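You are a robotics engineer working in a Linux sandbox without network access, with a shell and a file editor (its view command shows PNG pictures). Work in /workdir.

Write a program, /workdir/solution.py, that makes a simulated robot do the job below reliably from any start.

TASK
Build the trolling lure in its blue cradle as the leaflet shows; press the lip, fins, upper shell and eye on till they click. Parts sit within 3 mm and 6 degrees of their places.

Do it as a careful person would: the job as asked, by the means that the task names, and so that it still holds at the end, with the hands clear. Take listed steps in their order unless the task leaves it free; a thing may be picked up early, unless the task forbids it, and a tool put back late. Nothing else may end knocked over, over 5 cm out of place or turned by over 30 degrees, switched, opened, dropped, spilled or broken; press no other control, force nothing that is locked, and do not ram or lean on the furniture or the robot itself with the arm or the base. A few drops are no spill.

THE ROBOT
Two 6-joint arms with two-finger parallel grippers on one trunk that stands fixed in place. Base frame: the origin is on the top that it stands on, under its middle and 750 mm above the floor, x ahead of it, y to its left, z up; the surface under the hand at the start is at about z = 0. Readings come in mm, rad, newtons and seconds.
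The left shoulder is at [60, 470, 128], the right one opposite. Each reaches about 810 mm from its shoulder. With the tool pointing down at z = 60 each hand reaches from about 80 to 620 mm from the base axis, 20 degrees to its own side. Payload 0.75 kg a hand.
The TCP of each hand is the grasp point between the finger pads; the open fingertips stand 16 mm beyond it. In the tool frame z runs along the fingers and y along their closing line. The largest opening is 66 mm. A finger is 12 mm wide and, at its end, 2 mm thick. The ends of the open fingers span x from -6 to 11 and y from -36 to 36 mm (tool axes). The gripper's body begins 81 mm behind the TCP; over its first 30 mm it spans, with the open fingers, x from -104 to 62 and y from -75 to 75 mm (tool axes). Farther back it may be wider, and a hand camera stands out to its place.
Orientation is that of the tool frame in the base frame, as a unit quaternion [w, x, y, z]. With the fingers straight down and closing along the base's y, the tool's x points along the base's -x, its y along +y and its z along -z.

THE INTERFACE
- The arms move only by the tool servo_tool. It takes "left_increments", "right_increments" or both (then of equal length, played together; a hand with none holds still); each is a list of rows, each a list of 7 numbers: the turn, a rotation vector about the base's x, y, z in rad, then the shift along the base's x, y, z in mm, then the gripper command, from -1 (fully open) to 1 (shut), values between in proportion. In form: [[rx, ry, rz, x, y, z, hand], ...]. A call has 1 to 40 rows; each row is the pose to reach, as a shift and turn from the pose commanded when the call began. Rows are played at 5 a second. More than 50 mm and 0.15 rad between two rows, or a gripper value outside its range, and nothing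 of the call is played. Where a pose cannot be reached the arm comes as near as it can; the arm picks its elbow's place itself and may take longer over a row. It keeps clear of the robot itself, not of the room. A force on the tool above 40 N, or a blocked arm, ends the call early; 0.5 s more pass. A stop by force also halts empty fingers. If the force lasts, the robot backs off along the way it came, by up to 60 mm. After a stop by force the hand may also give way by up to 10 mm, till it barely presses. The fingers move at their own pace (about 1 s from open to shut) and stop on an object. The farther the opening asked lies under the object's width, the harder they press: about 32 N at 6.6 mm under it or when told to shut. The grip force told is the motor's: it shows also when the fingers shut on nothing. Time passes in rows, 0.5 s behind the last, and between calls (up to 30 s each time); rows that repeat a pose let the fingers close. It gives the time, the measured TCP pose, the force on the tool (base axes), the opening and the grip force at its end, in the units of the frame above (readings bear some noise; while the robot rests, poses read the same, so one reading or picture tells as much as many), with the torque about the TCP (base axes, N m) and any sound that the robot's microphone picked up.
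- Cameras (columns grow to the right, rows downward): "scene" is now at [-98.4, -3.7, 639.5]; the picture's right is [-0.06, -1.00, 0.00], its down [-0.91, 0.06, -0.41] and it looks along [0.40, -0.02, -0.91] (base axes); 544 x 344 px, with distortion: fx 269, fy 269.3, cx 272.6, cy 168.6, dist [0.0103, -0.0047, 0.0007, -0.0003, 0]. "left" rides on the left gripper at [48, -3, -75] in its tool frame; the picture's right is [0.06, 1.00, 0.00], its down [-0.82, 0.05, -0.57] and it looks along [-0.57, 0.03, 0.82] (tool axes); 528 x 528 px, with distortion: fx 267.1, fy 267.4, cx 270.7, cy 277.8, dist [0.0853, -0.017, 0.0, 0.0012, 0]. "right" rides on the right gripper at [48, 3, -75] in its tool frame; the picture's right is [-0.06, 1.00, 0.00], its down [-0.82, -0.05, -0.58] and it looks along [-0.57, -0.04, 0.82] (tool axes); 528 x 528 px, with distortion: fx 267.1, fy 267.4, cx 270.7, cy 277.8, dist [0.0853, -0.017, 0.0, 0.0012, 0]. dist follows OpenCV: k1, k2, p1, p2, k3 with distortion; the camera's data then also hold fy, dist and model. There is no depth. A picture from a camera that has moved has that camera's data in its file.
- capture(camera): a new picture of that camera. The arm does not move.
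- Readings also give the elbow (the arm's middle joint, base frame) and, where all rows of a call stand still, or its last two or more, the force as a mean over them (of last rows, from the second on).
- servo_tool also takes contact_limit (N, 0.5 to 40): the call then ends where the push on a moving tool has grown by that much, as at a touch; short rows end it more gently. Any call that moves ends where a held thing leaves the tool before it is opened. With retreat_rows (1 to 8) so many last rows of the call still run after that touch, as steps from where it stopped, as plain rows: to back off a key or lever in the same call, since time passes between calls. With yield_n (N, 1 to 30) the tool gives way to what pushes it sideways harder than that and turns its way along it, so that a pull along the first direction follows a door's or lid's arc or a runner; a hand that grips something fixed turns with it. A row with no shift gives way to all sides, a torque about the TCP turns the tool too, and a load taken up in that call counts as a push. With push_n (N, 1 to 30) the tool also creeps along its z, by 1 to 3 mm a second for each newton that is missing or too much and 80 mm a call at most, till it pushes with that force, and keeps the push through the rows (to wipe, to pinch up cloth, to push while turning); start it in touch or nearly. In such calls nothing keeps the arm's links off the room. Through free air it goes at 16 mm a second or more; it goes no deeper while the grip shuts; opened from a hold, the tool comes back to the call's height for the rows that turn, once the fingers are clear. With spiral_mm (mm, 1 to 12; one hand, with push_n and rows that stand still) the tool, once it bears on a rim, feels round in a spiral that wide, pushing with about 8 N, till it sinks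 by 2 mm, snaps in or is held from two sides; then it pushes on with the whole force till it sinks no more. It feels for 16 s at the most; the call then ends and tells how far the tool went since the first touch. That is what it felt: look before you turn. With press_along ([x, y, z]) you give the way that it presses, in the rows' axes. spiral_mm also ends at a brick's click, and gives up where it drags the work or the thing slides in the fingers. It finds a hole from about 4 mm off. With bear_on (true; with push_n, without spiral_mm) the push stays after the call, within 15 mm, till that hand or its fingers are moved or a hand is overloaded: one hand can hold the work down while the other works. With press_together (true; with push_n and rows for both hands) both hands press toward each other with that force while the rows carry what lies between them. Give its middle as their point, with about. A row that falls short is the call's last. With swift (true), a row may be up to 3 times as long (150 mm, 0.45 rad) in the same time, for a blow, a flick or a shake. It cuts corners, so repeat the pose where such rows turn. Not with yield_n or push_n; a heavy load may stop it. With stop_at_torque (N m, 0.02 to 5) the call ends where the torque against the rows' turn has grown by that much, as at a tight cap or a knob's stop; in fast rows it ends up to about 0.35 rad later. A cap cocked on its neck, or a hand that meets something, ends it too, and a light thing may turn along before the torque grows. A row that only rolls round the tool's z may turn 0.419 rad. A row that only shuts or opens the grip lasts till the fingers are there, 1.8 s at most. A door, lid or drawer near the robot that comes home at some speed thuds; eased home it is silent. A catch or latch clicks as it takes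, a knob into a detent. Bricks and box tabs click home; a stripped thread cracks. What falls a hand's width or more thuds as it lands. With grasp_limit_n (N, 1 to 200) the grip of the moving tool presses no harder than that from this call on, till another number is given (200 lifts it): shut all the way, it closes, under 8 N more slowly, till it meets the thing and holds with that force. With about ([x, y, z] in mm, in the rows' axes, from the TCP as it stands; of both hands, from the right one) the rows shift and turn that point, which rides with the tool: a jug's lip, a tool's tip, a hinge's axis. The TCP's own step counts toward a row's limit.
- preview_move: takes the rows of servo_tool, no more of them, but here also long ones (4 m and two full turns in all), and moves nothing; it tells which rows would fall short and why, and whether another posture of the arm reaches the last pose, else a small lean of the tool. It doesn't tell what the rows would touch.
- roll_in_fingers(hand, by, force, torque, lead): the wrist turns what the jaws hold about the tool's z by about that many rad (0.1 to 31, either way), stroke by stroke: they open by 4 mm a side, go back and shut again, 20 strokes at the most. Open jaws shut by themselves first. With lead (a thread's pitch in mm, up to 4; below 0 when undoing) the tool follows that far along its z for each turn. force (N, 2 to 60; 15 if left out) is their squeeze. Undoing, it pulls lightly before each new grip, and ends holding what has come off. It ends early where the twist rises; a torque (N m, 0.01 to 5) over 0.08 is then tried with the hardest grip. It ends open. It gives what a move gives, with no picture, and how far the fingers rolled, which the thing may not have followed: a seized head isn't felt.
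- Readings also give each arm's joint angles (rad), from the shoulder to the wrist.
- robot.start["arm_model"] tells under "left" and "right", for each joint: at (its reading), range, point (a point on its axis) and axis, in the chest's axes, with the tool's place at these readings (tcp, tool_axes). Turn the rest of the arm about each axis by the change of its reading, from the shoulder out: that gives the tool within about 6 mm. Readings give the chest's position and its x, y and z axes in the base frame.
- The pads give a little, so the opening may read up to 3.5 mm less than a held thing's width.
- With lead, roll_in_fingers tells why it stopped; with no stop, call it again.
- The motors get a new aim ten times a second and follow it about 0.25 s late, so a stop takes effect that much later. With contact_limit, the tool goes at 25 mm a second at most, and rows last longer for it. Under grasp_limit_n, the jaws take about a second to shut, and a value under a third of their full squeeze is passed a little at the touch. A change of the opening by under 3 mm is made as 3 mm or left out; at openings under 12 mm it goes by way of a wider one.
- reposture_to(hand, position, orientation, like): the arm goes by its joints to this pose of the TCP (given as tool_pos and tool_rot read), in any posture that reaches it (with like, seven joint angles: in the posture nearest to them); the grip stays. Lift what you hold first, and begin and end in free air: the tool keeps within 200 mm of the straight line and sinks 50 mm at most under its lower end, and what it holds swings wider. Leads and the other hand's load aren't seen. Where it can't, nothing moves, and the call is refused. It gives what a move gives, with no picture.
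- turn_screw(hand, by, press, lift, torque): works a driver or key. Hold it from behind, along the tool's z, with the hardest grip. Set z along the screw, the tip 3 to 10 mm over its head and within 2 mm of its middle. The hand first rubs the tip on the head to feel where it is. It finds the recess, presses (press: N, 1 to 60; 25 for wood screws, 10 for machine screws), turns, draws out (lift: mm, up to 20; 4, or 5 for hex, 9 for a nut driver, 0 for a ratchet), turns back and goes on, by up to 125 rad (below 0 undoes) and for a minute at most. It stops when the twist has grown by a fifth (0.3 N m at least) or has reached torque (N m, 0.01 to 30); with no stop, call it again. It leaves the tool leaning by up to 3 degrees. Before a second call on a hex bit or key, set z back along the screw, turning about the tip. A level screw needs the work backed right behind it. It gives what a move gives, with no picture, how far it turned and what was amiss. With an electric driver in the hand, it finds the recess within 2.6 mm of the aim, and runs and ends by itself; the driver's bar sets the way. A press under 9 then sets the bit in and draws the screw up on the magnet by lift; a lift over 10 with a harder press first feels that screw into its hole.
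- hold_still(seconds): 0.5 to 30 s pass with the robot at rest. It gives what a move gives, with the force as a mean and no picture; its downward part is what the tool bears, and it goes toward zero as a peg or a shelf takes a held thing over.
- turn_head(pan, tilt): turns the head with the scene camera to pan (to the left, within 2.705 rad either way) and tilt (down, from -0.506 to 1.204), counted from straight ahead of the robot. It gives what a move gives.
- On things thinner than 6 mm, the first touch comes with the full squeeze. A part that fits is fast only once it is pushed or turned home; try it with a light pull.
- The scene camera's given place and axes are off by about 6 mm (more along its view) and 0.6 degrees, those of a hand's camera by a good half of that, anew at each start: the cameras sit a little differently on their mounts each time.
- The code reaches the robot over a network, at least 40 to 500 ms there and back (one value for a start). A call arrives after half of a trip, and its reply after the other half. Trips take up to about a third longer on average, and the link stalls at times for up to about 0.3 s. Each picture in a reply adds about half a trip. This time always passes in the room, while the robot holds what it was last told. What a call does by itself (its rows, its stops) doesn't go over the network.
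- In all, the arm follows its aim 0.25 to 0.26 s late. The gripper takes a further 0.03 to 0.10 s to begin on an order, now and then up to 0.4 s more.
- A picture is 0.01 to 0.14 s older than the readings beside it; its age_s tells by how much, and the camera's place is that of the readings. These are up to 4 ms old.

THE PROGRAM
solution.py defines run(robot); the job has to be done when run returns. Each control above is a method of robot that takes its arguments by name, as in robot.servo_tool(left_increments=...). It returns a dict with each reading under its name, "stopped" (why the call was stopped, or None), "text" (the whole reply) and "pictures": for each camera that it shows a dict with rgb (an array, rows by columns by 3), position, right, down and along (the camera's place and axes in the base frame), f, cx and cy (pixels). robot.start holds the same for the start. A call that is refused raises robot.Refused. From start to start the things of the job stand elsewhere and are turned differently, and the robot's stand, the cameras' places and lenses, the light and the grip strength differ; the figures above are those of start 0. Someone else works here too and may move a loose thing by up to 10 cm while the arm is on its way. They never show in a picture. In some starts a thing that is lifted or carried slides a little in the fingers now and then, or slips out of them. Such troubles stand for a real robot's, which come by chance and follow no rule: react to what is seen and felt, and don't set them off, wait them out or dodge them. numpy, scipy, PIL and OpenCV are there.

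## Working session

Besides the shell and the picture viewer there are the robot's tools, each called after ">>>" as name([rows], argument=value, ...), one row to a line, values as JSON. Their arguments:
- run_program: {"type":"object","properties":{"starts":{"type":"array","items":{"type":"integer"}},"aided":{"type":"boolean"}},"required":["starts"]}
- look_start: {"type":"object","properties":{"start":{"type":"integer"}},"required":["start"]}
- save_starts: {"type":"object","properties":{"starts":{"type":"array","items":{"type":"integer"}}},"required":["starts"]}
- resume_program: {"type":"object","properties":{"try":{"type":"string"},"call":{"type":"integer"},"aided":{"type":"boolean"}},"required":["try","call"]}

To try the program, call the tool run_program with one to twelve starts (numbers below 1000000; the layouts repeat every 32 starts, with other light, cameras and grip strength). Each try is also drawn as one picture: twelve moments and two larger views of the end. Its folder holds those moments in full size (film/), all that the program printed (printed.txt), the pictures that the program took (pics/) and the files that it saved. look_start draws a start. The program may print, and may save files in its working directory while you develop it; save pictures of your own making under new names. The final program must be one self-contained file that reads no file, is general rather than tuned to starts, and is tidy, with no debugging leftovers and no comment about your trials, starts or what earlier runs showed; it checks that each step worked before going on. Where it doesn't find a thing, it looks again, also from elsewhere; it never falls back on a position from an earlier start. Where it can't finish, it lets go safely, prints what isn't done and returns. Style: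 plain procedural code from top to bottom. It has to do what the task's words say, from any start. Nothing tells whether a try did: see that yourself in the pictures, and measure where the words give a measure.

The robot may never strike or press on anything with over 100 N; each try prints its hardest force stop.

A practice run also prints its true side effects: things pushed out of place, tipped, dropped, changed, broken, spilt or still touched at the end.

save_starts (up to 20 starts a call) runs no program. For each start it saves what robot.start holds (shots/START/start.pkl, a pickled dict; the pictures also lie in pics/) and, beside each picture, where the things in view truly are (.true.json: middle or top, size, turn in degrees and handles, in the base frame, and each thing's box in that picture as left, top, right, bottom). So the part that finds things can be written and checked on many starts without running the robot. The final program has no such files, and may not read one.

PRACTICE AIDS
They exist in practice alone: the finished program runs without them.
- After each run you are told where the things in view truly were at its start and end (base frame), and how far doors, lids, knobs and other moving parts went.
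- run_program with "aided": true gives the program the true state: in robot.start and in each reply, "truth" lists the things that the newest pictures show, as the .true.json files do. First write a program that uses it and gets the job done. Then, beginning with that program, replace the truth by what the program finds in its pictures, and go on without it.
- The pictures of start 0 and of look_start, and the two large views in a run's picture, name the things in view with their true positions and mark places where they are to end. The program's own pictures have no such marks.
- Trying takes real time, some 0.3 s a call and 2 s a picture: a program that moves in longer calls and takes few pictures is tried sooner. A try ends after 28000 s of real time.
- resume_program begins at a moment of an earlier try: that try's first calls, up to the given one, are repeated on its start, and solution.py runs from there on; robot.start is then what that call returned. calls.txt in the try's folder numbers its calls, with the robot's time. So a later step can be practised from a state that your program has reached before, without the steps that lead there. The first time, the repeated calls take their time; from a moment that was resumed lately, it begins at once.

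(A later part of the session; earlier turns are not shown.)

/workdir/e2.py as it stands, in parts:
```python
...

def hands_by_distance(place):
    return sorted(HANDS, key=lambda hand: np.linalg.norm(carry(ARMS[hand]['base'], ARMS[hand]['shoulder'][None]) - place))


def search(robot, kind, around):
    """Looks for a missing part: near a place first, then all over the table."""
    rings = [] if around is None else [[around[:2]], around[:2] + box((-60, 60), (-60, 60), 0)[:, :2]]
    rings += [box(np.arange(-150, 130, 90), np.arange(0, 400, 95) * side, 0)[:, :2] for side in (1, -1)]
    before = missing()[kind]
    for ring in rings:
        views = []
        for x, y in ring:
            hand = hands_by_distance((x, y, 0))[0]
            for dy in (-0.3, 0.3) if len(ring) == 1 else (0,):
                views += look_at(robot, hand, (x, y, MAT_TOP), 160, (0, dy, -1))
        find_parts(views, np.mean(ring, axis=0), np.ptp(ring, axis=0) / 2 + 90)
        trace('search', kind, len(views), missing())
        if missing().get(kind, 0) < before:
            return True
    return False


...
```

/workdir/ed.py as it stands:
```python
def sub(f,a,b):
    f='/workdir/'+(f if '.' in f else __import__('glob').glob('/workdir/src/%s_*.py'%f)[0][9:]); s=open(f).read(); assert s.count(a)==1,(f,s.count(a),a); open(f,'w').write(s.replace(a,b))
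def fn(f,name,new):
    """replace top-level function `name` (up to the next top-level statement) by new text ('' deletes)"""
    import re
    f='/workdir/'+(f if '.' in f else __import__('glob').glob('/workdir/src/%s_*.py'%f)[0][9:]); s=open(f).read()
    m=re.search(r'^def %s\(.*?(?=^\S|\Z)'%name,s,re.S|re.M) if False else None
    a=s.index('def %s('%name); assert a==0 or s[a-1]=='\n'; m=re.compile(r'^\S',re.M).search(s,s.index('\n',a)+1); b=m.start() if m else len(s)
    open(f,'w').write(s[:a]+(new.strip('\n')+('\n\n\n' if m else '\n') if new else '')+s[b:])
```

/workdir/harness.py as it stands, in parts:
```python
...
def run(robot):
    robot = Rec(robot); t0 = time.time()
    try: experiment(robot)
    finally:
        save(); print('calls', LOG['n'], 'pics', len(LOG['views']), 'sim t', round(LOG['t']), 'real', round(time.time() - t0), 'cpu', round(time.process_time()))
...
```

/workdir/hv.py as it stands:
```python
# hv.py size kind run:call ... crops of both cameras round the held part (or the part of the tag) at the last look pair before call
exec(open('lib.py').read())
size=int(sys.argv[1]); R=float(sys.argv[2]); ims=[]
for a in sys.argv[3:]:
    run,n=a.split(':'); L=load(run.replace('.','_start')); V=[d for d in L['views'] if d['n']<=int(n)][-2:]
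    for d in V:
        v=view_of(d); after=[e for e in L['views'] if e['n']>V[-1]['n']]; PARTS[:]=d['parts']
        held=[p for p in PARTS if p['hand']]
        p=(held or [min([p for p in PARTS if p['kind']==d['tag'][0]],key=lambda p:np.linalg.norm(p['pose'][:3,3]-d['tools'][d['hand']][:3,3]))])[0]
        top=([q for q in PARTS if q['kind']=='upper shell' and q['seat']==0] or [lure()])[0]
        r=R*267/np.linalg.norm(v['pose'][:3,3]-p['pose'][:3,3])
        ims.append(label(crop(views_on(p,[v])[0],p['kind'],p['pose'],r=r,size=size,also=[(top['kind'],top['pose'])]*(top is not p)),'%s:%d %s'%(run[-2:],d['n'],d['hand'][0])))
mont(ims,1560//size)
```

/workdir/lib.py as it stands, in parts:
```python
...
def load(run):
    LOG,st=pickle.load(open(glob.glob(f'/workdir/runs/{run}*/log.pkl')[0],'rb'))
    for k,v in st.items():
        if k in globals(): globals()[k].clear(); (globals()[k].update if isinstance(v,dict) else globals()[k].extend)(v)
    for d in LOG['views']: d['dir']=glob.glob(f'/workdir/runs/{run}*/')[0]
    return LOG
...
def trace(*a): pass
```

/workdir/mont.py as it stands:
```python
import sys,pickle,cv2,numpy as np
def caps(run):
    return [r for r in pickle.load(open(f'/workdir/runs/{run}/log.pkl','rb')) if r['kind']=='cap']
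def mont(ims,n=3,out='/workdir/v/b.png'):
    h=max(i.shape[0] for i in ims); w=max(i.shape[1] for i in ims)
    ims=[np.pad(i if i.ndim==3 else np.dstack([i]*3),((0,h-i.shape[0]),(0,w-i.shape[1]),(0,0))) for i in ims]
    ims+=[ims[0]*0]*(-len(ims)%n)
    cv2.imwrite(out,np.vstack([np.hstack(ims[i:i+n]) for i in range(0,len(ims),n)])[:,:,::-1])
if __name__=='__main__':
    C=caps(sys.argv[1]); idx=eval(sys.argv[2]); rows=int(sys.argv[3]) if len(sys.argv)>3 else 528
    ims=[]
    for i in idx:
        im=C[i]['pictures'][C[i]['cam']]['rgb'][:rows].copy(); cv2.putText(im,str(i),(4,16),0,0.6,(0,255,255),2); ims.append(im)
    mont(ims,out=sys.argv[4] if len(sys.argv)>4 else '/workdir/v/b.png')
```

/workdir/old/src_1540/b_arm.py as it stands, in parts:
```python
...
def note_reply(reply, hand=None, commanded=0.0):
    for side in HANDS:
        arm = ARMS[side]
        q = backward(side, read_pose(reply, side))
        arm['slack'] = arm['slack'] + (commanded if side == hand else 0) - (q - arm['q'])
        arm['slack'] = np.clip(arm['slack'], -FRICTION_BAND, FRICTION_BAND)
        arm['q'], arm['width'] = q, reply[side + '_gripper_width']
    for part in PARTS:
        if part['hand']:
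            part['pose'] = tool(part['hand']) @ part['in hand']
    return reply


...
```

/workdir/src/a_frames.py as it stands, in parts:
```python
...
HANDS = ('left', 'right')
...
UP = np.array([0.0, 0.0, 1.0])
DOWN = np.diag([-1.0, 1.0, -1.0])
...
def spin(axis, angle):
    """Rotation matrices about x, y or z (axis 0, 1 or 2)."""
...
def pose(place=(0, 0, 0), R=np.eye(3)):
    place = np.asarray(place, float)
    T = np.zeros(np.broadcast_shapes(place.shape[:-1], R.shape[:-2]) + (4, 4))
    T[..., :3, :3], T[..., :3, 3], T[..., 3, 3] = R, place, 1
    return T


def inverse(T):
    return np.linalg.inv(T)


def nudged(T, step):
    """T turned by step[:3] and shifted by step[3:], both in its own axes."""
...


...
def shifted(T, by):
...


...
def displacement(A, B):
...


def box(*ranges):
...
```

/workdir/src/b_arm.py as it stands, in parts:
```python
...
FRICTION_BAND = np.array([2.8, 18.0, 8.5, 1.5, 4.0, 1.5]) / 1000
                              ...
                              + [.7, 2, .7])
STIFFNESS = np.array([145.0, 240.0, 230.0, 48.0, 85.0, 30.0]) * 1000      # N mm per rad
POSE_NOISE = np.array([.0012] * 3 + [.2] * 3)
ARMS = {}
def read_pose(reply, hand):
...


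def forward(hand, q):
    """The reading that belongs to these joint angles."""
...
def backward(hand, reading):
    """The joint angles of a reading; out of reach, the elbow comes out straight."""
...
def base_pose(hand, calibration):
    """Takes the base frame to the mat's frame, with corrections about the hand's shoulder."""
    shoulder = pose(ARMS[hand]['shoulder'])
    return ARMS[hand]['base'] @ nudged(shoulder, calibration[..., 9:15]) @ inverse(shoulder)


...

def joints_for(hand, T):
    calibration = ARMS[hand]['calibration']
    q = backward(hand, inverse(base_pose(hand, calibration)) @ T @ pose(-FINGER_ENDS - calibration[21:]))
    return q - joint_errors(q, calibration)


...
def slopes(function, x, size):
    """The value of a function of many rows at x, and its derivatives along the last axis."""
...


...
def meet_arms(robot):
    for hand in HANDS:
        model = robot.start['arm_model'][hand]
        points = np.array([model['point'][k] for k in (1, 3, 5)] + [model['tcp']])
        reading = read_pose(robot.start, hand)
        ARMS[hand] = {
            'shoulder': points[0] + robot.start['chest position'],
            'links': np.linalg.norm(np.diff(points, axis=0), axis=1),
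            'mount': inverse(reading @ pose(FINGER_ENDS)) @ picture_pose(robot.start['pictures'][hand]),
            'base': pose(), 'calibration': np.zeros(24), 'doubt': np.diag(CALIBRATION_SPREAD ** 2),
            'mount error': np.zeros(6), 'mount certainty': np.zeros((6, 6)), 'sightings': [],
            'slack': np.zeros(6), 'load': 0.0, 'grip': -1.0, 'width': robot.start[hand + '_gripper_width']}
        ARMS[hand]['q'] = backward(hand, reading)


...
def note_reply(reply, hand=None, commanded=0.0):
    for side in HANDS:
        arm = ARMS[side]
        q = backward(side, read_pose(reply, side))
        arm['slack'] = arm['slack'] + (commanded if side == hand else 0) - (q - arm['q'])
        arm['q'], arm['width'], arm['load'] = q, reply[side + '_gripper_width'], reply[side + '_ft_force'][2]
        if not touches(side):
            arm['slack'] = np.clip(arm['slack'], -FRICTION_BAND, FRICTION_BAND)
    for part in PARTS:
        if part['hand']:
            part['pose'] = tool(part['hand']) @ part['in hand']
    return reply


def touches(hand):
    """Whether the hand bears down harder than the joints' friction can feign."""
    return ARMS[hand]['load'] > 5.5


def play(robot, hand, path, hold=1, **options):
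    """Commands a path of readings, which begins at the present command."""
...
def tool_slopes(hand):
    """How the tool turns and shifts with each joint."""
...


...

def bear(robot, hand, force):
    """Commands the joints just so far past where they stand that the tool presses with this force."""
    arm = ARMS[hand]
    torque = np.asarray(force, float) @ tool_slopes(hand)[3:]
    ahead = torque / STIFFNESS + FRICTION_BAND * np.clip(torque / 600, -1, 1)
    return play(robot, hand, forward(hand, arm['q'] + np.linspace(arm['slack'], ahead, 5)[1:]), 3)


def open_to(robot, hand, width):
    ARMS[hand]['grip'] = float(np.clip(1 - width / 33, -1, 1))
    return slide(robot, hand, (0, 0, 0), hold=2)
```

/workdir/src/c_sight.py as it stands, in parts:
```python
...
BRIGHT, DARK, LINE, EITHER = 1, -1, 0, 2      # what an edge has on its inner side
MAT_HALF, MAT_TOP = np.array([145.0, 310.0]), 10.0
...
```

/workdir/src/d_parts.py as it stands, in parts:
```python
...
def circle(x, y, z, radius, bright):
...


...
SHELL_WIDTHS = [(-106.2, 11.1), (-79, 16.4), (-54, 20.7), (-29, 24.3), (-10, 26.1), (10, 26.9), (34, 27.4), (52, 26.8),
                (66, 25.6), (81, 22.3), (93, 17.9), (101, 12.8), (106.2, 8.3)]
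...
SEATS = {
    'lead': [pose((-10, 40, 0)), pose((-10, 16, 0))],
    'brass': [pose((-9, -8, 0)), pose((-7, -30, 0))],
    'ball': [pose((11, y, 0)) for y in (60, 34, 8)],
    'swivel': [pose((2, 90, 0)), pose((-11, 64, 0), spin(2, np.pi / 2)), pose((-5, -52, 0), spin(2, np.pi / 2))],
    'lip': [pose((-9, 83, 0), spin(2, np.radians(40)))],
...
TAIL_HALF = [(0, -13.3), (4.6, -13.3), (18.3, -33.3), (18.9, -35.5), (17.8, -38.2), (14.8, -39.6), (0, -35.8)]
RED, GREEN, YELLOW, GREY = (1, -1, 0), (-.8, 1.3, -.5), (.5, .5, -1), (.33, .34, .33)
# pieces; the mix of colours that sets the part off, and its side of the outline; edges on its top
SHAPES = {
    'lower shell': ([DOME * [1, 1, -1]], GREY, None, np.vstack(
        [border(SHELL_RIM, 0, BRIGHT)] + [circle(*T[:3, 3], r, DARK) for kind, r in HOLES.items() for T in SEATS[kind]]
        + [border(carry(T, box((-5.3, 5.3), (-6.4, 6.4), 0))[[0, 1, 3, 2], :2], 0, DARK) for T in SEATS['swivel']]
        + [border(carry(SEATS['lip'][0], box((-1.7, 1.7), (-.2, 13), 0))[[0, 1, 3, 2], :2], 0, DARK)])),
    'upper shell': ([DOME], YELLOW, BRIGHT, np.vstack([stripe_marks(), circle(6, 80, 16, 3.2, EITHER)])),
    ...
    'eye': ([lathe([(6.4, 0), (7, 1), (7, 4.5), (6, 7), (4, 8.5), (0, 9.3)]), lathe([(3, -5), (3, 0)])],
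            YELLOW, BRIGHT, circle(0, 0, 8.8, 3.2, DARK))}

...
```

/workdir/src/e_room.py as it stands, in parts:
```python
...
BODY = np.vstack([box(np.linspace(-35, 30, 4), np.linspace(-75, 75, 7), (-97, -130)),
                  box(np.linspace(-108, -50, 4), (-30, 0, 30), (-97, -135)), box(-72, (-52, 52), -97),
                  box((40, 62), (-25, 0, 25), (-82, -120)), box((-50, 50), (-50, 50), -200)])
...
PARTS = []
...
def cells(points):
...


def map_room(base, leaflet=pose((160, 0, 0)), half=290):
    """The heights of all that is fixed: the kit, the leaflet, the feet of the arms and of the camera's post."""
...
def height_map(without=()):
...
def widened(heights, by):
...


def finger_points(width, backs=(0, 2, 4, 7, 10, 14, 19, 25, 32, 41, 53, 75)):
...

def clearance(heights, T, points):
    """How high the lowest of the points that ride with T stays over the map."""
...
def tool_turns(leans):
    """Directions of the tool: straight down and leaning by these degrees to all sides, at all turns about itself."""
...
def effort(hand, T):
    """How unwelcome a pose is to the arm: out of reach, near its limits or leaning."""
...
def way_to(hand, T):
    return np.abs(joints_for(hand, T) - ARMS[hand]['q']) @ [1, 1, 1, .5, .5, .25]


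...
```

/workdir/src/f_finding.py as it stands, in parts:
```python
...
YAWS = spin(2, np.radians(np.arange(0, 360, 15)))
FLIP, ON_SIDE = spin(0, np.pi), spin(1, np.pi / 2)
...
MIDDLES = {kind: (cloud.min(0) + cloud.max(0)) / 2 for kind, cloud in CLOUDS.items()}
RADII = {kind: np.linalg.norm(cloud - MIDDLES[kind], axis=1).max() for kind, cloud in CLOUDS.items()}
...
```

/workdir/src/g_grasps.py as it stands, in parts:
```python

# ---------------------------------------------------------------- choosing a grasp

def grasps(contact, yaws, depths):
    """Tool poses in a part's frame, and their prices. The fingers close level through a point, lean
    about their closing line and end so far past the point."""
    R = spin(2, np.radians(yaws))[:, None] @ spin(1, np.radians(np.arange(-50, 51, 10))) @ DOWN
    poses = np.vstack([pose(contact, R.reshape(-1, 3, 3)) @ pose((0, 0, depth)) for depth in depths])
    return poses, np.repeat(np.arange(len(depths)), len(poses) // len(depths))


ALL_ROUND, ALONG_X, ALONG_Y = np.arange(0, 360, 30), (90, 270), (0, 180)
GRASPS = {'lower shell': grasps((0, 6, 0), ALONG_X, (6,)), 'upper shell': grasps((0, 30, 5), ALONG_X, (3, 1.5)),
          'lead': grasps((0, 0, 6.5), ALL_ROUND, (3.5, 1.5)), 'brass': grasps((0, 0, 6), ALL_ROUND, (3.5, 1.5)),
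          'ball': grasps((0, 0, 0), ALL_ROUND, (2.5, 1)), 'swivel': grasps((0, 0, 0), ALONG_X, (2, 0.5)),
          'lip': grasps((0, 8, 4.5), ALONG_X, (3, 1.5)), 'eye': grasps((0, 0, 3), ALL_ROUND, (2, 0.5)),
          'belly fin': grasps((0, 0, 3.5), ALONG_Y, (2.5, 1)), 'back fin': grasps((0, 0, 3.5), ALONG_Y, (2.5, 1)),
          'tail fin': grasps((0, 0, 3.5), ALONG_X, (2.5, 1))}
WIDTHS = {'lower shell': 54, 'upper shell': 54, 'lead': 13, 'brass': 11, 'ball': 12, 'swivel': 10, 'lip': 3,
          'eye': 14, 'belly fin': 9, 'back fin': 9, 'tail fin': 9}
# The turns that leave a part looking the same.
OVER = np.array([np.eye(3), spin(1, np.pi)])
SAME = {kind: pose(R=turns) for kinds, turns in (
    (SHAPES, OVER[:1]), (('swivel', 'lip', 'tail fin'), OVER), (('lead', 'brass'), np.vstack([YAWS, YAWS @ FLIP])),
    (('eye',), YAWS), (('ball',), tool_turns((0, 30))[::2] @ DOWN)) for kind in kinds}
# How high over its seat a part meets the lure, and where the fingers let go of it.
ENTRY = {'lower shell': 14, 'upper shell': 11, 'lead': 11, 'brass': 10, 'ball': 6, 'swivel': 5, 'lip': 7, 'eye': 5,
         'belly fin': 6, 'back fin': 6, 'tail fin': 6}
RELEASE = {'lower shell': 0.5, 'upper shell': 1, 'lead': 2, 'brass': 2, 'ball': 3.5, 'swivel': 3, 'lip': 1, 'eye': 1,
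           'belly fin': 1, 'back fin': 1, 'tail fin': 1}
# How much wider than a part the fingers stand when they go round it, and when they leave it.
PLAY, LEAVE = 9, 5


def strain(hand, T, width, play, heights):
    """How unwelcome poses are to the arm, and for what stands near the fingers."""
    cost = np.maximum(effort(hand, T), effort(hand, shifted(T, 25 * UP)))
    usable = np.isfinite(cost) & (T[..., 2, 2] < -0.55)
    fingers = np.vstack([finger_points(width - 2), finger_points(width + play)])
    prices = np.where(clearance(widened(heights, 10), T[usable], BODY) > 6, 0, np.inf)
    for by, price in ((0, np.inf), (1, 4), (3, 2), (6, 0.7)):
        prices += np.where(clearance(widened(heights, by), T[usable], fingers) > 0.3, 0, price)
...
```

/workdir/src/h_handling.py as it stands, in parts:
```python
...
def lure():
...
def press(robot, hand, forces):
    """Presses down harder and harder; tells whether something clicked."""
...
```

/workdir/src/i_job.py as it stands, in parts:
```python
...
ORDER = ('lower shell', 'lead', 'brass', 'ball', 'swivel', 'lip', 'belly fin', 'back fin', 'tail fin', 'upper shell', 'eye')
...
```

View /workdir/runs/021_start40/film.png

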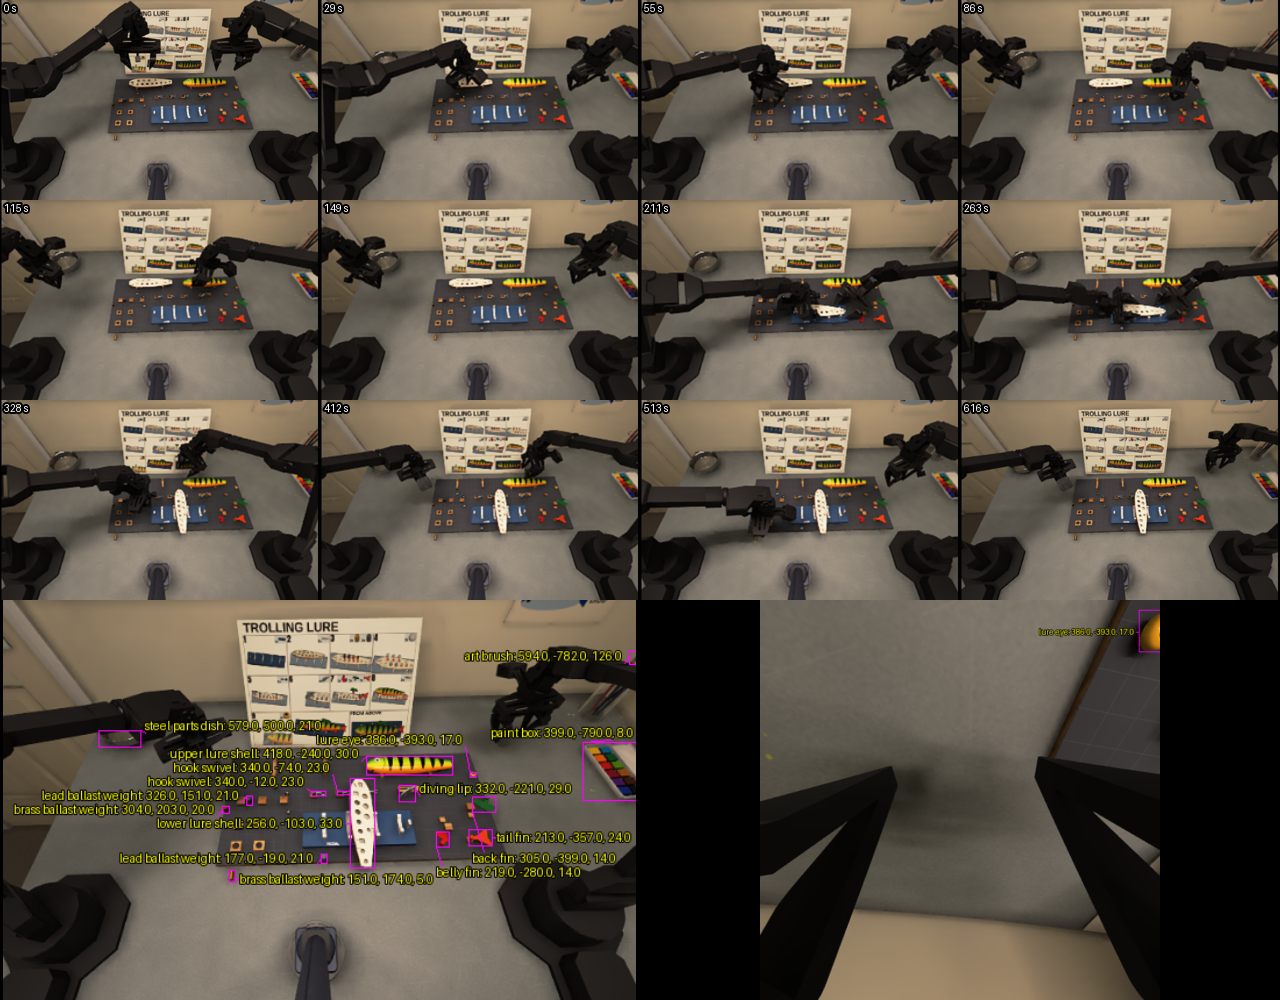

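```bash
cd /workdir; cat > t31.py <<'E'
exec(open('lib.py').read())
def jac(h,q):
    T=forward(h,q); return slopes(lambda q: displacement(T,forward(h,q)),q,np.full(6,1e-5))[1]
def tau(h,r): return -jac(h,backward(h,read_pose(r,h))).T@np.r_[np.array(r[h+'_wrist_torque'])*1000,r[h+'_ft_force']]/1000
for d in sorted(glob.glob('runs/021_*')):
    X=[];Y=[];X0=[];Y0=[]
    L=load(d[5:]); C={n:(k,r) for n,_,k,r in L['calls']}; prev=None
    for l in open(d+'/trace.txt'):
        w=l.split()
        if w[1]=='press':
            n=int(w[0]); k,r=C[n]; r0=C[n-1][1]
            if r['stopped']: prev=None; continue
            h=[a for a in k if 'incr' in a][0][:-11]; q0=backward(h,read_pose(r0,h)); q=backward(h,read_pose(r,h))
            tq=-float(w[2])*jac(h,q0)[5]; ahead=tq/STIFFNESS+FRICTION_BAND*np.clip(tq/600,-1,1)
            s=q0+ahead-q
            if prev and prev[0]==n-1 and h=='right': X.append(s-prev[1]); Y.append(tau(h,r)-prev[2])
            if w[2]=='14' and h=='right': X0.append(s);Y0.append(tau(h,r))
            prev=(n,s,tau(h,r))
    if X:
        X=np.array(X);Y=np.array(Y);K=(X*Y).sum(0)/(X*X).sum(0); print(d[-2:],K.round()[1:5],'offset mrad',(1000*np.median(np.array(X0)-np.array(Y0)/K,axis=0)).round()[1:5])
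y=np.linspace(-106,106,213); w=np.interp(y,*np.transpose(SHELL_WIDTHS)); print((w**2*y).sum()/(w**2).sum(),(w*y).sum()/w.sum())
E
python3 t31.py; for s in 33 34 35 36 37 38 41 43 46; do echo -n "$s: "; sed -n '/== lower/,/== lip/p' runs/021_start$s/trace.txt | grep -E " at |held" | sed -E 's/.*lean ([0-9]+).*/lean \1/; s/.*held.*r\[/[/' | tr '\n' ' '; echo -n " UP "; sed -n '/== upper/,/== eye/p' runs/021_start$s/trace.txt | grep -E " at |held" | sed -E 's/.*lean ([0-9]+).*/lean \1/; s/.*held.*r\[/[/' | head -3| tr '\n' ' '; echo; done
```

```text
33 [199. 343.  29. 100.] offset mrad [ 1. -9. -5. -8.]
34 [188. 295.  19.  55.] offset mrad [ -1. -16.  -0. -15.]
35 [232. 366.  72. 118.] offset mrad [11. -7. -0. -6.]
36 [236. 338.  75.  80.] offset mrad [  2.  -8.  -1. -11.]
37 [253. 281.   6.  63.] offset mrad [ -5. -17.  -8. -16.]
38 [326. 461.  84. 129.] offset mrad [14.  3.  1. -4.]
41 [235. 386.  74. 197.] offset mrad [-0. -2.  1.  2.]
43 [270. 338.  33. 112.] offset mrad [ 3. -4.  6. -7.]
46 [289. 222.  50.  67.] offset mrad [ 11. -19.  -5.  -5.]
9.433302318123582 5.182837423231292
33: lean 0 [ 0.1 0.1 -0. ] 0.76 [-0.2 -0. 0. ] 0.78 [-0. 0.1 -0.1] 0.77 [-0.1 0. 0. ] 0.77 [ 0.1 -0.1 0.1] 0.77  UP lean 10 [-0.2 0.3 0.7] 0.64 [-0.3 -0.2 0. ] 0.64 
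34: lean 0 [ 0.1 0.2 -0. ] 0.74 [-0.3 -0. -0. ] 0.74  UP lean 10 [0.3 0.2 0.2] 0.64 [-0.1 -0. 0. ] 0.66 
35: lean 0 [-0.1 0.1 -0.3] 0.80 [-0. 0. 0.1] 0.82  UP lean 10 [-0.5 -0.4 0.4] 0.68 [-0.1 0.1 -0.2] 0.69 
36: lean 0 [ 0.2 -0.2 -0. ] 0.80 [0. 0. 0.] 0.80  UP lean 10 [-0.9 -0.7 0.5] 0.63 [ 0.1 0. -0. ] 0.62 
37: lean 0 [-0.1 0.1 0. ] 0.80 [ 0.2 0. -0. ] 0.79 [-0. -0.1 -0. ] 0.79 [-0. -0.1 0. ] 0.79  UP lean 10 [-0.3 -0.2 0.1] 0.61 [-0. -0.1 -0.1] 0.63 
38: lean 10 [ 0.1 0. -0.2] 0.83 [-0.3 0. 0.1] 0.85 [0.1 0.1 0. ] 0.84  UP lean 3 [-0.8 -0.1 -0. ] 0.60 [-0.1 -0. 0.1] 0.56 
41: lean 0 [-0.2 0.3 -0. ] 0.82 [-0.1 -0. -0.1] 0.83  UP lean 10 [-0.1 -0.1 0.4] 0.62 [-0.1 -0.1 0. ] 0.65 
43: lean 30 [ 0.8 -16.8 0.4] 0.71 [-0.1 3.6 -0.1] 0.75 [-0.1 -0. 0. ] 0.76 [-0.1 1.7 -0.1] 0.75 [0.1 0.6 0.2] 0.75  UP lean 1 [ 0.1 -0. -0.1] 0.61 [-0. 0.2 -0.1] 0.64 
46: lean 0 [ 5.2 -0. 0.3] 0.81 [ 0.1 -0.1 0. ] 0.80 [0.1 0. 0. ] 0.81 [-0.1 0.1 0.1] 0.80  UP lean 10 [-0.2 0.2 0.4] 0.62 [ 0. -0. -0.1] 0.63 
```

```bash
cd /workdir
cat > e3.py <<'E'
from ed import *
sub('b',"np.array([145.0, 240.0, 230.0, 48.0, 85.0, 30.0])","np.array([145.0, 245.0, 340.0, 55.0, 100.0, 40.0])")
sub('b',"arm['q'], arm['width'], arm['load'] = q, reply[side + '_gripper_width'], reply[side + '_ft_force'][2]",
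 "arm['q'], arm['width'] = q, reply[side + '_gripper_width']\n        arm['force'] = arm['base'][:3, :3] @ reply[side + '_ft_force']")
sub('b',"ARMS[hand]['load'] > 5.5","ARMS[hand]['force'][2] > 5")
sub('b',"'load': 0.0, ","'force': np.zeros(3), ")
fn('b','bear','''
def bear(robot, hand, force):
    """Shifts the command by what the joints must give for the tool to press with this force."""
    arm = ARMS[hand]
    give = 0.85 * (force + arm['force']) @ tool_slopes(hand)[3:] / STIFFNESS
    return play(robot, hand, forward(hand, arm['q'] + arm['slack'] + np.outer((0.35, 0.7, 1), give)), 3)


def rub(robot, hand, offsets):
    """Slides the tool, as it bears on something, through these offsets and back."""
    arm = ARMS[hand]
    path = np.vstack([0 * UP, offsets, 0 * UP, 0 * UP]) @ np.linalg.inv(tool_slopes(hand))[:, 3:].T
    ahead = np.minimum(FRICTION_BAND, 0.006) * np.clip(np.diff(path, axis=0) / 0.0006, -1, 1)
    return play(robot, hand, forward(hand, arm['q'] + arm['slack'] + path[1:] + ahead), 2)
''')
sub('d',"RED, GREEN, YELLOW, GREY = (1, -1, 0), (-.8, 1.3, -.5), (.5, .5, -1), (.33, .34, .33)","RED, GREEN, YELLOW, AMBER, GREY = (1, -1, 0), (-.8, 1.3, -.5), (.5, .5, -1), (1.2, -.6, -.6), (.33, .34, .33)")
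sub('d',"            YELLOW, BRIGHT, circle(0, 0, 8.8, 3.2, DARK))}","            AMBER, BRIGHT, circle(0, 0, 8.8, 3.2, DARK))}")
open('src/g_grasps.py','w').write('''

# ---------------------------------------------------------------- choosing a grasp

def grasps(width, contact, yaws, depths, leans=np.arange(-50, 51, 10), price=0.0):
    """Rows of a tool pose in a part's frame, the part's width there and a price. The fingers close level
    through a point, lean about their closing line and end so far past the point."""
    return [(pose(contact, spin(2, np.radians(yaw)) @ spin(1, np.radians(lean)) @ DOWN) @ pose((0, 0, depth)),
             width, price + 1.2 * rank) for rank, depth in enumerate(depths) for yaw in yaws for lean in leans]


def from_below(rows):
    return [(pose(R=spin(1, np.pi)) @ T, width, price) for T, width, price in rows]


ALL_ROUND, ALONG_X, ALONG_Y, UPRIGHT = np.arange(0, 360, 30), (90, 270), (0, 180), (-10, 0, 10)
GRASPS = {
    'lower shell': grasps(54, (0, 8, 0), ALONG_X, (6,), UPRIGHT) + grasps(54, (0, 37, 0), ALONG_X, (6,), UPRIGHT, 1),
    'upper shell': grasps(54, (0, 30, 5), ALONG_X, (3, 1.5), (-20, *UPRIGHT, 20)),
    'lead': grasps(13, (0, 0, 6.5), ALL_ROUND, (3.5, 1.5)), 'brass': grasps(11, (0, 0, 6), ALL_ROUND, (3.5, 1.5)),
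    'ball': grasps(12, (0, 0, 0), ALL_ROUND, (2.5, 1)), 'swivel': grasps(10, (0, 0, 0), ALONG_X, (2, 0.8)),
    'lip': grasps(3, (0, 6, 4.5), ALONG_X, (2, 0.5)), 'eye': grasps(14, (0, 0, 3), ALL_ROUND, (1.8, 0.5)),
    'belly fin': grasps(9, (0, 0, 3.5), ALONG_Y, (1.8, 0.5)), 'back fin': grasps(9, (0, 0, 3.5), ALONG_Y, (1.8, 0.5)),
    'tail fin': grasps(9, (0, 0, 3.5), ALONG_X, (1.8, 0.5))}
# Grasps that only serve to turn a part over or to stand it up.
TURNING = {'belly fin': from_below(GRASPS['belly fin']), 'back fin': from_below(GRASPS['back fin']),
           'eye': grasps(14, (0, 0, 3), ALL_ROUND, (2.5, 1), np.arange(60, 301, 10)),
           'lip': [(pose((0, 24.75, 0), spin(2, yaw) @ spin(1, lean) @ DOWN) @ pose((5.3 * np.sign(lean), 0, 1.4)), 49.5, 0)
                   for yaw in (0, np.pi) for lean in np.radians((-50, -40, 40, 50))]}
# The turns that leave a part looking the same.
OVER = np.array([np.eye(3), spin(1, np.pi)])
SAME = {kind: pose(R=turns) for kinds, turns in (
    (SHAPES, OVER[:1]), (('swivel', 'lip', 'tail fin'), OVER), (('lead', 'brass'), np.vstack([YAWS, YAWS @ FLIP])),
    (('eye',), YAWS), (('ball',), tool_turns((0, 30))[::2] @ DOWN)) for kind in kinds}
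# How high over its seat a part meets the lure, and how high it may be when the fingers let go or begin to press.
ENTRY = {'lower shell': 14, 'upper shell': 11, 'lead': 11, 'brass': 10, 'ball': 6, 'swivel': 5, 'lip': 7, 'eye': 5.5,
         'belly fin': 6, 'back fin': 6, 'tail fin': 6}
RELEASE = {'lower shell': 1, 'upper shell': 1.8, 'lead': 2, 'brass': 2, 'ball': 3.5, 'swivel': 2.6, 'lip': 1.8,
           'eye': 1.8, 'belly fin': 1.8, 'back fin': 1.8, 'tail fin': 1.8}
# How much wider than a part the fingers stand when they go round it, and when they leave it.
PLAY, LEAVE = 9, 5


def strain(hand, T, width, play, heights):
    """How unwelcome poses are to the arm, and for what stands near the fingers."""
    cost = np.maximum(effort(hand, T), effort(hand, shifted(T, 25 * UP)))
    usable = np.isfinite(cost) & (T[..., 2, 2] < -0.55)
    fingers = np.vstack([finger_points(width - 2), finger_points(width + play)])
    prices = np.where(clearance(widened(heights, 10), T[usable], BODY) > 6, 0, np.inf)
    for by, price in ((0, np.inf), (1, 4), (3, 2), (6, 0.7)):
        prices += np.where(clearance(widened(heights, by), T[usable], fingers) > 0.3, 0, price)
    cost[usable] += prices
    return np.where(usable, cost, np.inf)


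def picks(hand, part, poses, width, heights):
    """The lowest prices of taking the part with each of these grasps, and the tool's poses for it."""
    T = part['pose'] @ SAME[part['kind']][:, None] @ poses
    prices = strain(hand, T, width, PLAY, heights) + 0.1 * way_to(hand, T)
    return prices.min(0), T[prices.argmin(0), np.arange(len(poses))]


def direct_plan(hand, part, goal):
    """The best way for a hand to take the part straight to its goal."""
    kind, heights = part['kind'], height_map([part])
    poses, widths, prices = (np.array(column) for column in zip(*GRASPS[kind]))
    ends = shifted(goal, RELEASE[kind] * UP) @ poses
    prices = prices + strain(hand, ends, widths[0], LEAVE, heights) + 0.6 * np.abs(ends[:, 1, 1])
    more, T = picks(hand, part, poses, widths[0], heights)
    best = (prices + more).argmin()
    return {'price': (prices + more)[best], 'hand': hand, 'tool': T[best], 'width': widths[best], 'rest': None}


def free_spots(part, hands, heights):
    """A few places on the mat with room for the part, which these hands reach with ease."""
    spots = box(np.arange(-130, 131, 8), np.arange(-290, 291, 8), MAT_TOP)
    level = cv2.distanceTransform((heights == MAT_TOP).astype(np.uint8), cv2.DIST_L2, 5)[cells(spots)]
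    cost = (np.maximum(min(RADII[part['kind']], 30) + 22 - level, 0) * 12
            + np.linalg.norm(spots - part['pose'][:3, 3], axis=1) / 5
            + sum(np.maximum(np.abs(np.linalg.norm(spots - shoulder(hand), axis=1) - 410) - 70, 0) for hand in hands))
    best = []
    for _ in range(3):
        best.append(spots[cost.argmin()])
        cost[np.linalg.norm(spots - best[-1], axis=1) < 45] = np.inf
    return best


def set_on(kind, spot, R):
    """The poses of a part, turned like this, with its middle over a spot and its lowest point just above it."""
    T = pose(spot - R @ MIDDLES[kind], R)
    T[..., 2, 3] = spot[2] + 0.5 - (R[..., 2, :] @ np.vstack(SHAPES[kind][0]).T).min(-1)
    return T


def tilt_of(kind, R):
    """How far a part that is turned like this is from lying as it does in the lure."""
    upright = (R[..., 2, :] @ SAME[kind][:, :3, 2].T).max(-1)
    return np.arccos(np.clip(upright, -1, 1)) * (kind != 'ball')


LEVEL_TURNS = (YAWS[:, None] @ spin(1, np.radians(np.arange(-50, 51, 10))) @ DOWN).reshape(-1, 3, 3)


def best_rest(hand, part, in_hand, width, spots, heights):
    """The price of the best way to set down a part that is held like this, and the part's pose there."""
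    kind = part['kind']
    R = LEVEL_TURNS @ in_hand[:3, :3]
    tilt = tilt_of(kind, R)
    R, tilt = R[tilt < tilt.min() + 0.4], tilt[tilt < tilt.min() + 0.4]
    rests = np.array([set_on(kind, spot, R) for spot in spots])
    prices = strain(hand, rests @ inverse(in_hand), width, LEAVE, heights) + 14 * tilt + 0.3 * np.arange(len(spots))[:, None]
    return prices.min(), rests.reshape(-1, 4, 4)[prices.argmin()]


def relay_plan(hand, part, placer):
    """The best way for a hand to set the part down again, better placed and turned for the hand that fits it."""
    kind, heights = part['kind'], height_map([part])
    spots, plans = free_spots(part, (hand, placer), heights), [{'price': np.inf}]
    for rows in filter(None, (GRASPS[kind], TURNING.get(kind))):
        poses, widths, prices = (np.array(column) for column in zip(*rows))
        more, T = picks(hand, part, poses, widths[0], heights)
        prices, leans = prices + more, np.arccos(-poses[:, 2, 2]).round(2)
        for lean in np.unique(leans[np.isfinite(prices)]):
            for best in np.where(leans == lean, prices, np.inf).argsort()[:2]:
                price, rest = best_rest(hand, part, inverse(T[best]) @ part['pose'], widths[0], spots, heights)
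                plans.append({'price': np.where(leans[best] == lean, prices[best] + price, np.inf), 'hand': hand,
                              'tool': T[best], 'width': widths[0], 'rest': rest})
    return min(plans, key=lambda plan: plan['price'])


def plan_for(part, goal, patience):
    """The best direct plan or, if its price is beyond the patience, the best one by way of the mat."""
    plan = min((direct_plan(hand, part, goal) for hand in HANDS), key=lambda plan: plan['price'])
    if plan['price'] > patience:
        placer = min(HANDS, key=lambda hand: np.linalg.norm(goal[:3, 3] - shoulder(hand)))
        relay = min((relay_plan(hand, part, placer) for hand in HANDS), key=lambda plan: plan['price'])
        if relay['price'] < plan['price']:
            return dict(relay, price=relay['price'] + patience)
    return plan
''')
sub('b',"def joints_for(",'''def shoulder(hand):
    return (ARMS[hand]['base'] @ pose(ARMS[hand]['shoulder']))[:3, 3]


def joints_for(''')
sub('b',"""    shoulder = pose(ARMS[hand]['shoulder'])
    return ARMS[hand]['base'] @ nudged(shoulder, calibration[..., 9:15]) @ inverse(shoulder)""","""    pivot = pose(ARMS[hand]['shoulder'])
    return ARMS[hand]['base'] @ nudged(pivot, calibration[..., 9:15]) @ inverse(pivot)""")
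fn('i','hands_by_distance','')
sub('i',"hands_by_distance((x, y, 0))[0]","min(HANDS, key=lambda hand: np.linalg.norm(shoulder(hand) - (x, y, 0)))")
sub('e',"return np.abs(joints_for(hand, T) - ARMS[hand]['q'])","return np.abs(joints_for(hand, T) - ARMS[hand]['q'])")
E
python3 e3.py; cat > t17.py <<'E'
exec(open('lib.py').read())
CR=pose((-72,1.9,44.2))
for s in eval(sys.argv[1]):
    L=load('01[67]_start%d'%s); parts,leaf=pickle.load(open('v/parts%d.pkl'%s,'rb')); PARTS[:]=parts
    map_room(ARMS['left']['base'],*([leaf@pose((-4,0,0)),225] if leaf is not None else []))
    o=[]; t0=time.time()
    for kind in ORDER:
        for seat in range(len(SEATS.get(kind,[0]))):
            loose=[p for p in PARTS if p['kind']==kind and p['seat'] is None]
            if not loose: o.append(kind[:3]+'--'); continue
            goal=CR@(SEATS[kind][seat] if kind in SEATS else pose())
            plan,p=min(((plan_for(p,goal,7),p) for p in loose),key=lambda x:x[0]['price']); a=kind[:3]
            for k in range(2):
                if not np.isfinite(plan['price']): a+='INF'; break
                a+='%s%.0f'%(plan['hand'][0].upper(),plan['price'])
                if plan['rest'] is None: break
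                t=np.degrees(tilt_of(kind,plan['rest'][:3,:3])); a+='(%d>%d)'%(np.degrees(tilt_of(kind,p['pose'][:3,:3])),t)
                p['pose']=plan['rest'] if t<20 else set_on(kind,np.r_[plan['rest'][:2,3],10],np.eye(3)); plan=plan_for(p,goal,12)
            o.append(a); p['pose']=goal; p['seat']=seat
    print(s,' '.join(o),'%ds'%(time.time()-t0),flush=True)
E
python3 t17.py "range(32,40)" > v/o1 2>&1 & python3 t17.py "range(40,48)" > v/o2 2>&1; wait; cat v/o1 v/o2
```

```text
32 lowL1 leaL0 leaL0 braL0 braL1 balL0 balR1 balL1 swiL2 swiR3 swiL15(6>0)R3 lip-- belR41(168>120)R1 bacR1 taiR0 uppR0 eyeR1 44s
33 lowL1 leaL0 lea-- braL0 braL0 balL0 balL1 balINF swiL1 swiL3 swiL3 lip-- belR1 bacR1 taiR0 uppR1 eyeR2 44s
34 lowL1 leaL0 leaL0 braL0 braL0 balL0 balL1 balL1 swiL2 swiL3 swiL6 lipR2 belR1 bacR1 taiR0 uppR0 eyeR1 38s
35 lowL1 leaL0 lea-- braL0 braL0 balL0 balL1 balL1 swiL1 swiL4 swiL15(6>0)L2 lipR3 belR1 bacR1 taiR0 uppR1 eyeR1 34s
36 lowL1 leaL0 leaL0 braL0 braL0 balL0 balL1 balR5 swiL2 swiL15(5>0)L2 swiINF lipR2 belR4 bacR1 taiR0 uppR0 eyeR1 39s
37 lowL1 leaL0 leaL0 braL0 braL0 balL0 balL1 balINF swiL2 swiL15(7>0)L1 swiL15(5>0)L2 lip-- belR1 bacR1 taiR1 uppR1 eyeL1 52s
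38 lowL1 leaL0 leaL0 braR0 braL1 balL0 balR1 balINF swiR2 swiL15(8>0)L2 swiR15(5>0)R2 lip-- belR1 bacR1 taiR1 uppR0 eyeR1 60s
39 lowL1 leaL0 leaL0 braL0 braINF balL0 balL1 balL1 swiL0 swiL3 swiL16(9>0)L2 lip-- belR1 bacR2 taiR0 uppR2 eyeR4 32s
40 lowL3 leaR0 leaL1 braL1 braL12(83>10)R1 balL1 balL2 balL4 swiR1 swiL16(6>0)L2 swiINF lip-- belR1 bacR1 taiR0 uppR0 eyeR0 42s
41 lowL1 leaL0 leaL0 braL0 braINF balL0 balL1 balL2 swiL1 swiL5 swiL15(7>0)L2 lipL3 belR1 bacR1 taiR1 uppR1 eyeR2 33s
42 lowL1 leaL0 leaL5 braL0 braL0 balL0 balL1 balINF swiL1 swiR15(5>0)L2 swiINF lipR2 belR1 bacR2 taiR1 uppR0 eyeR1 46s
43 lowL3 leaL1 leaL1 braL1 braL2 balL2 balL8(0>0)R1 bal-- swiR2 swiR4 swiINF lipR1 belR1 bacR1 taiR1 uppR0 eyeR0 33s
44 lowL1 leaL0 leaL4 braL1 braL1 balL0 balL1 balR1 swiR2 swiL15(7>0)L2 swiINF lip-- belR1 bacR1 taiR0 uppR0 eyeR0 35s
45 lowL1 leaL0 leaL0 braL0 braL0 balL0 balL1 bal-- swiL2 swiL3 swiINF lip-- belR1 bacR1 taiR0 uppR0 eyeR1 27s
46 lowL1 leaL0 leaL0 braL0 braL0 balL0 balL1 balL5 swiL2 swiL3 swiL15(7>0)L2 lipR2 belR1 bacR1 taiR0 uppR0 eyeR1 38s
47 lowL1 leaL0 lea-- braL0 braL0 balL0 balL1 balL0 swiL2 swiL3 swiL15(5>0)L1 lipL2 belR1 bacR1 taiR0 uppR1 eyeR2 35s
```

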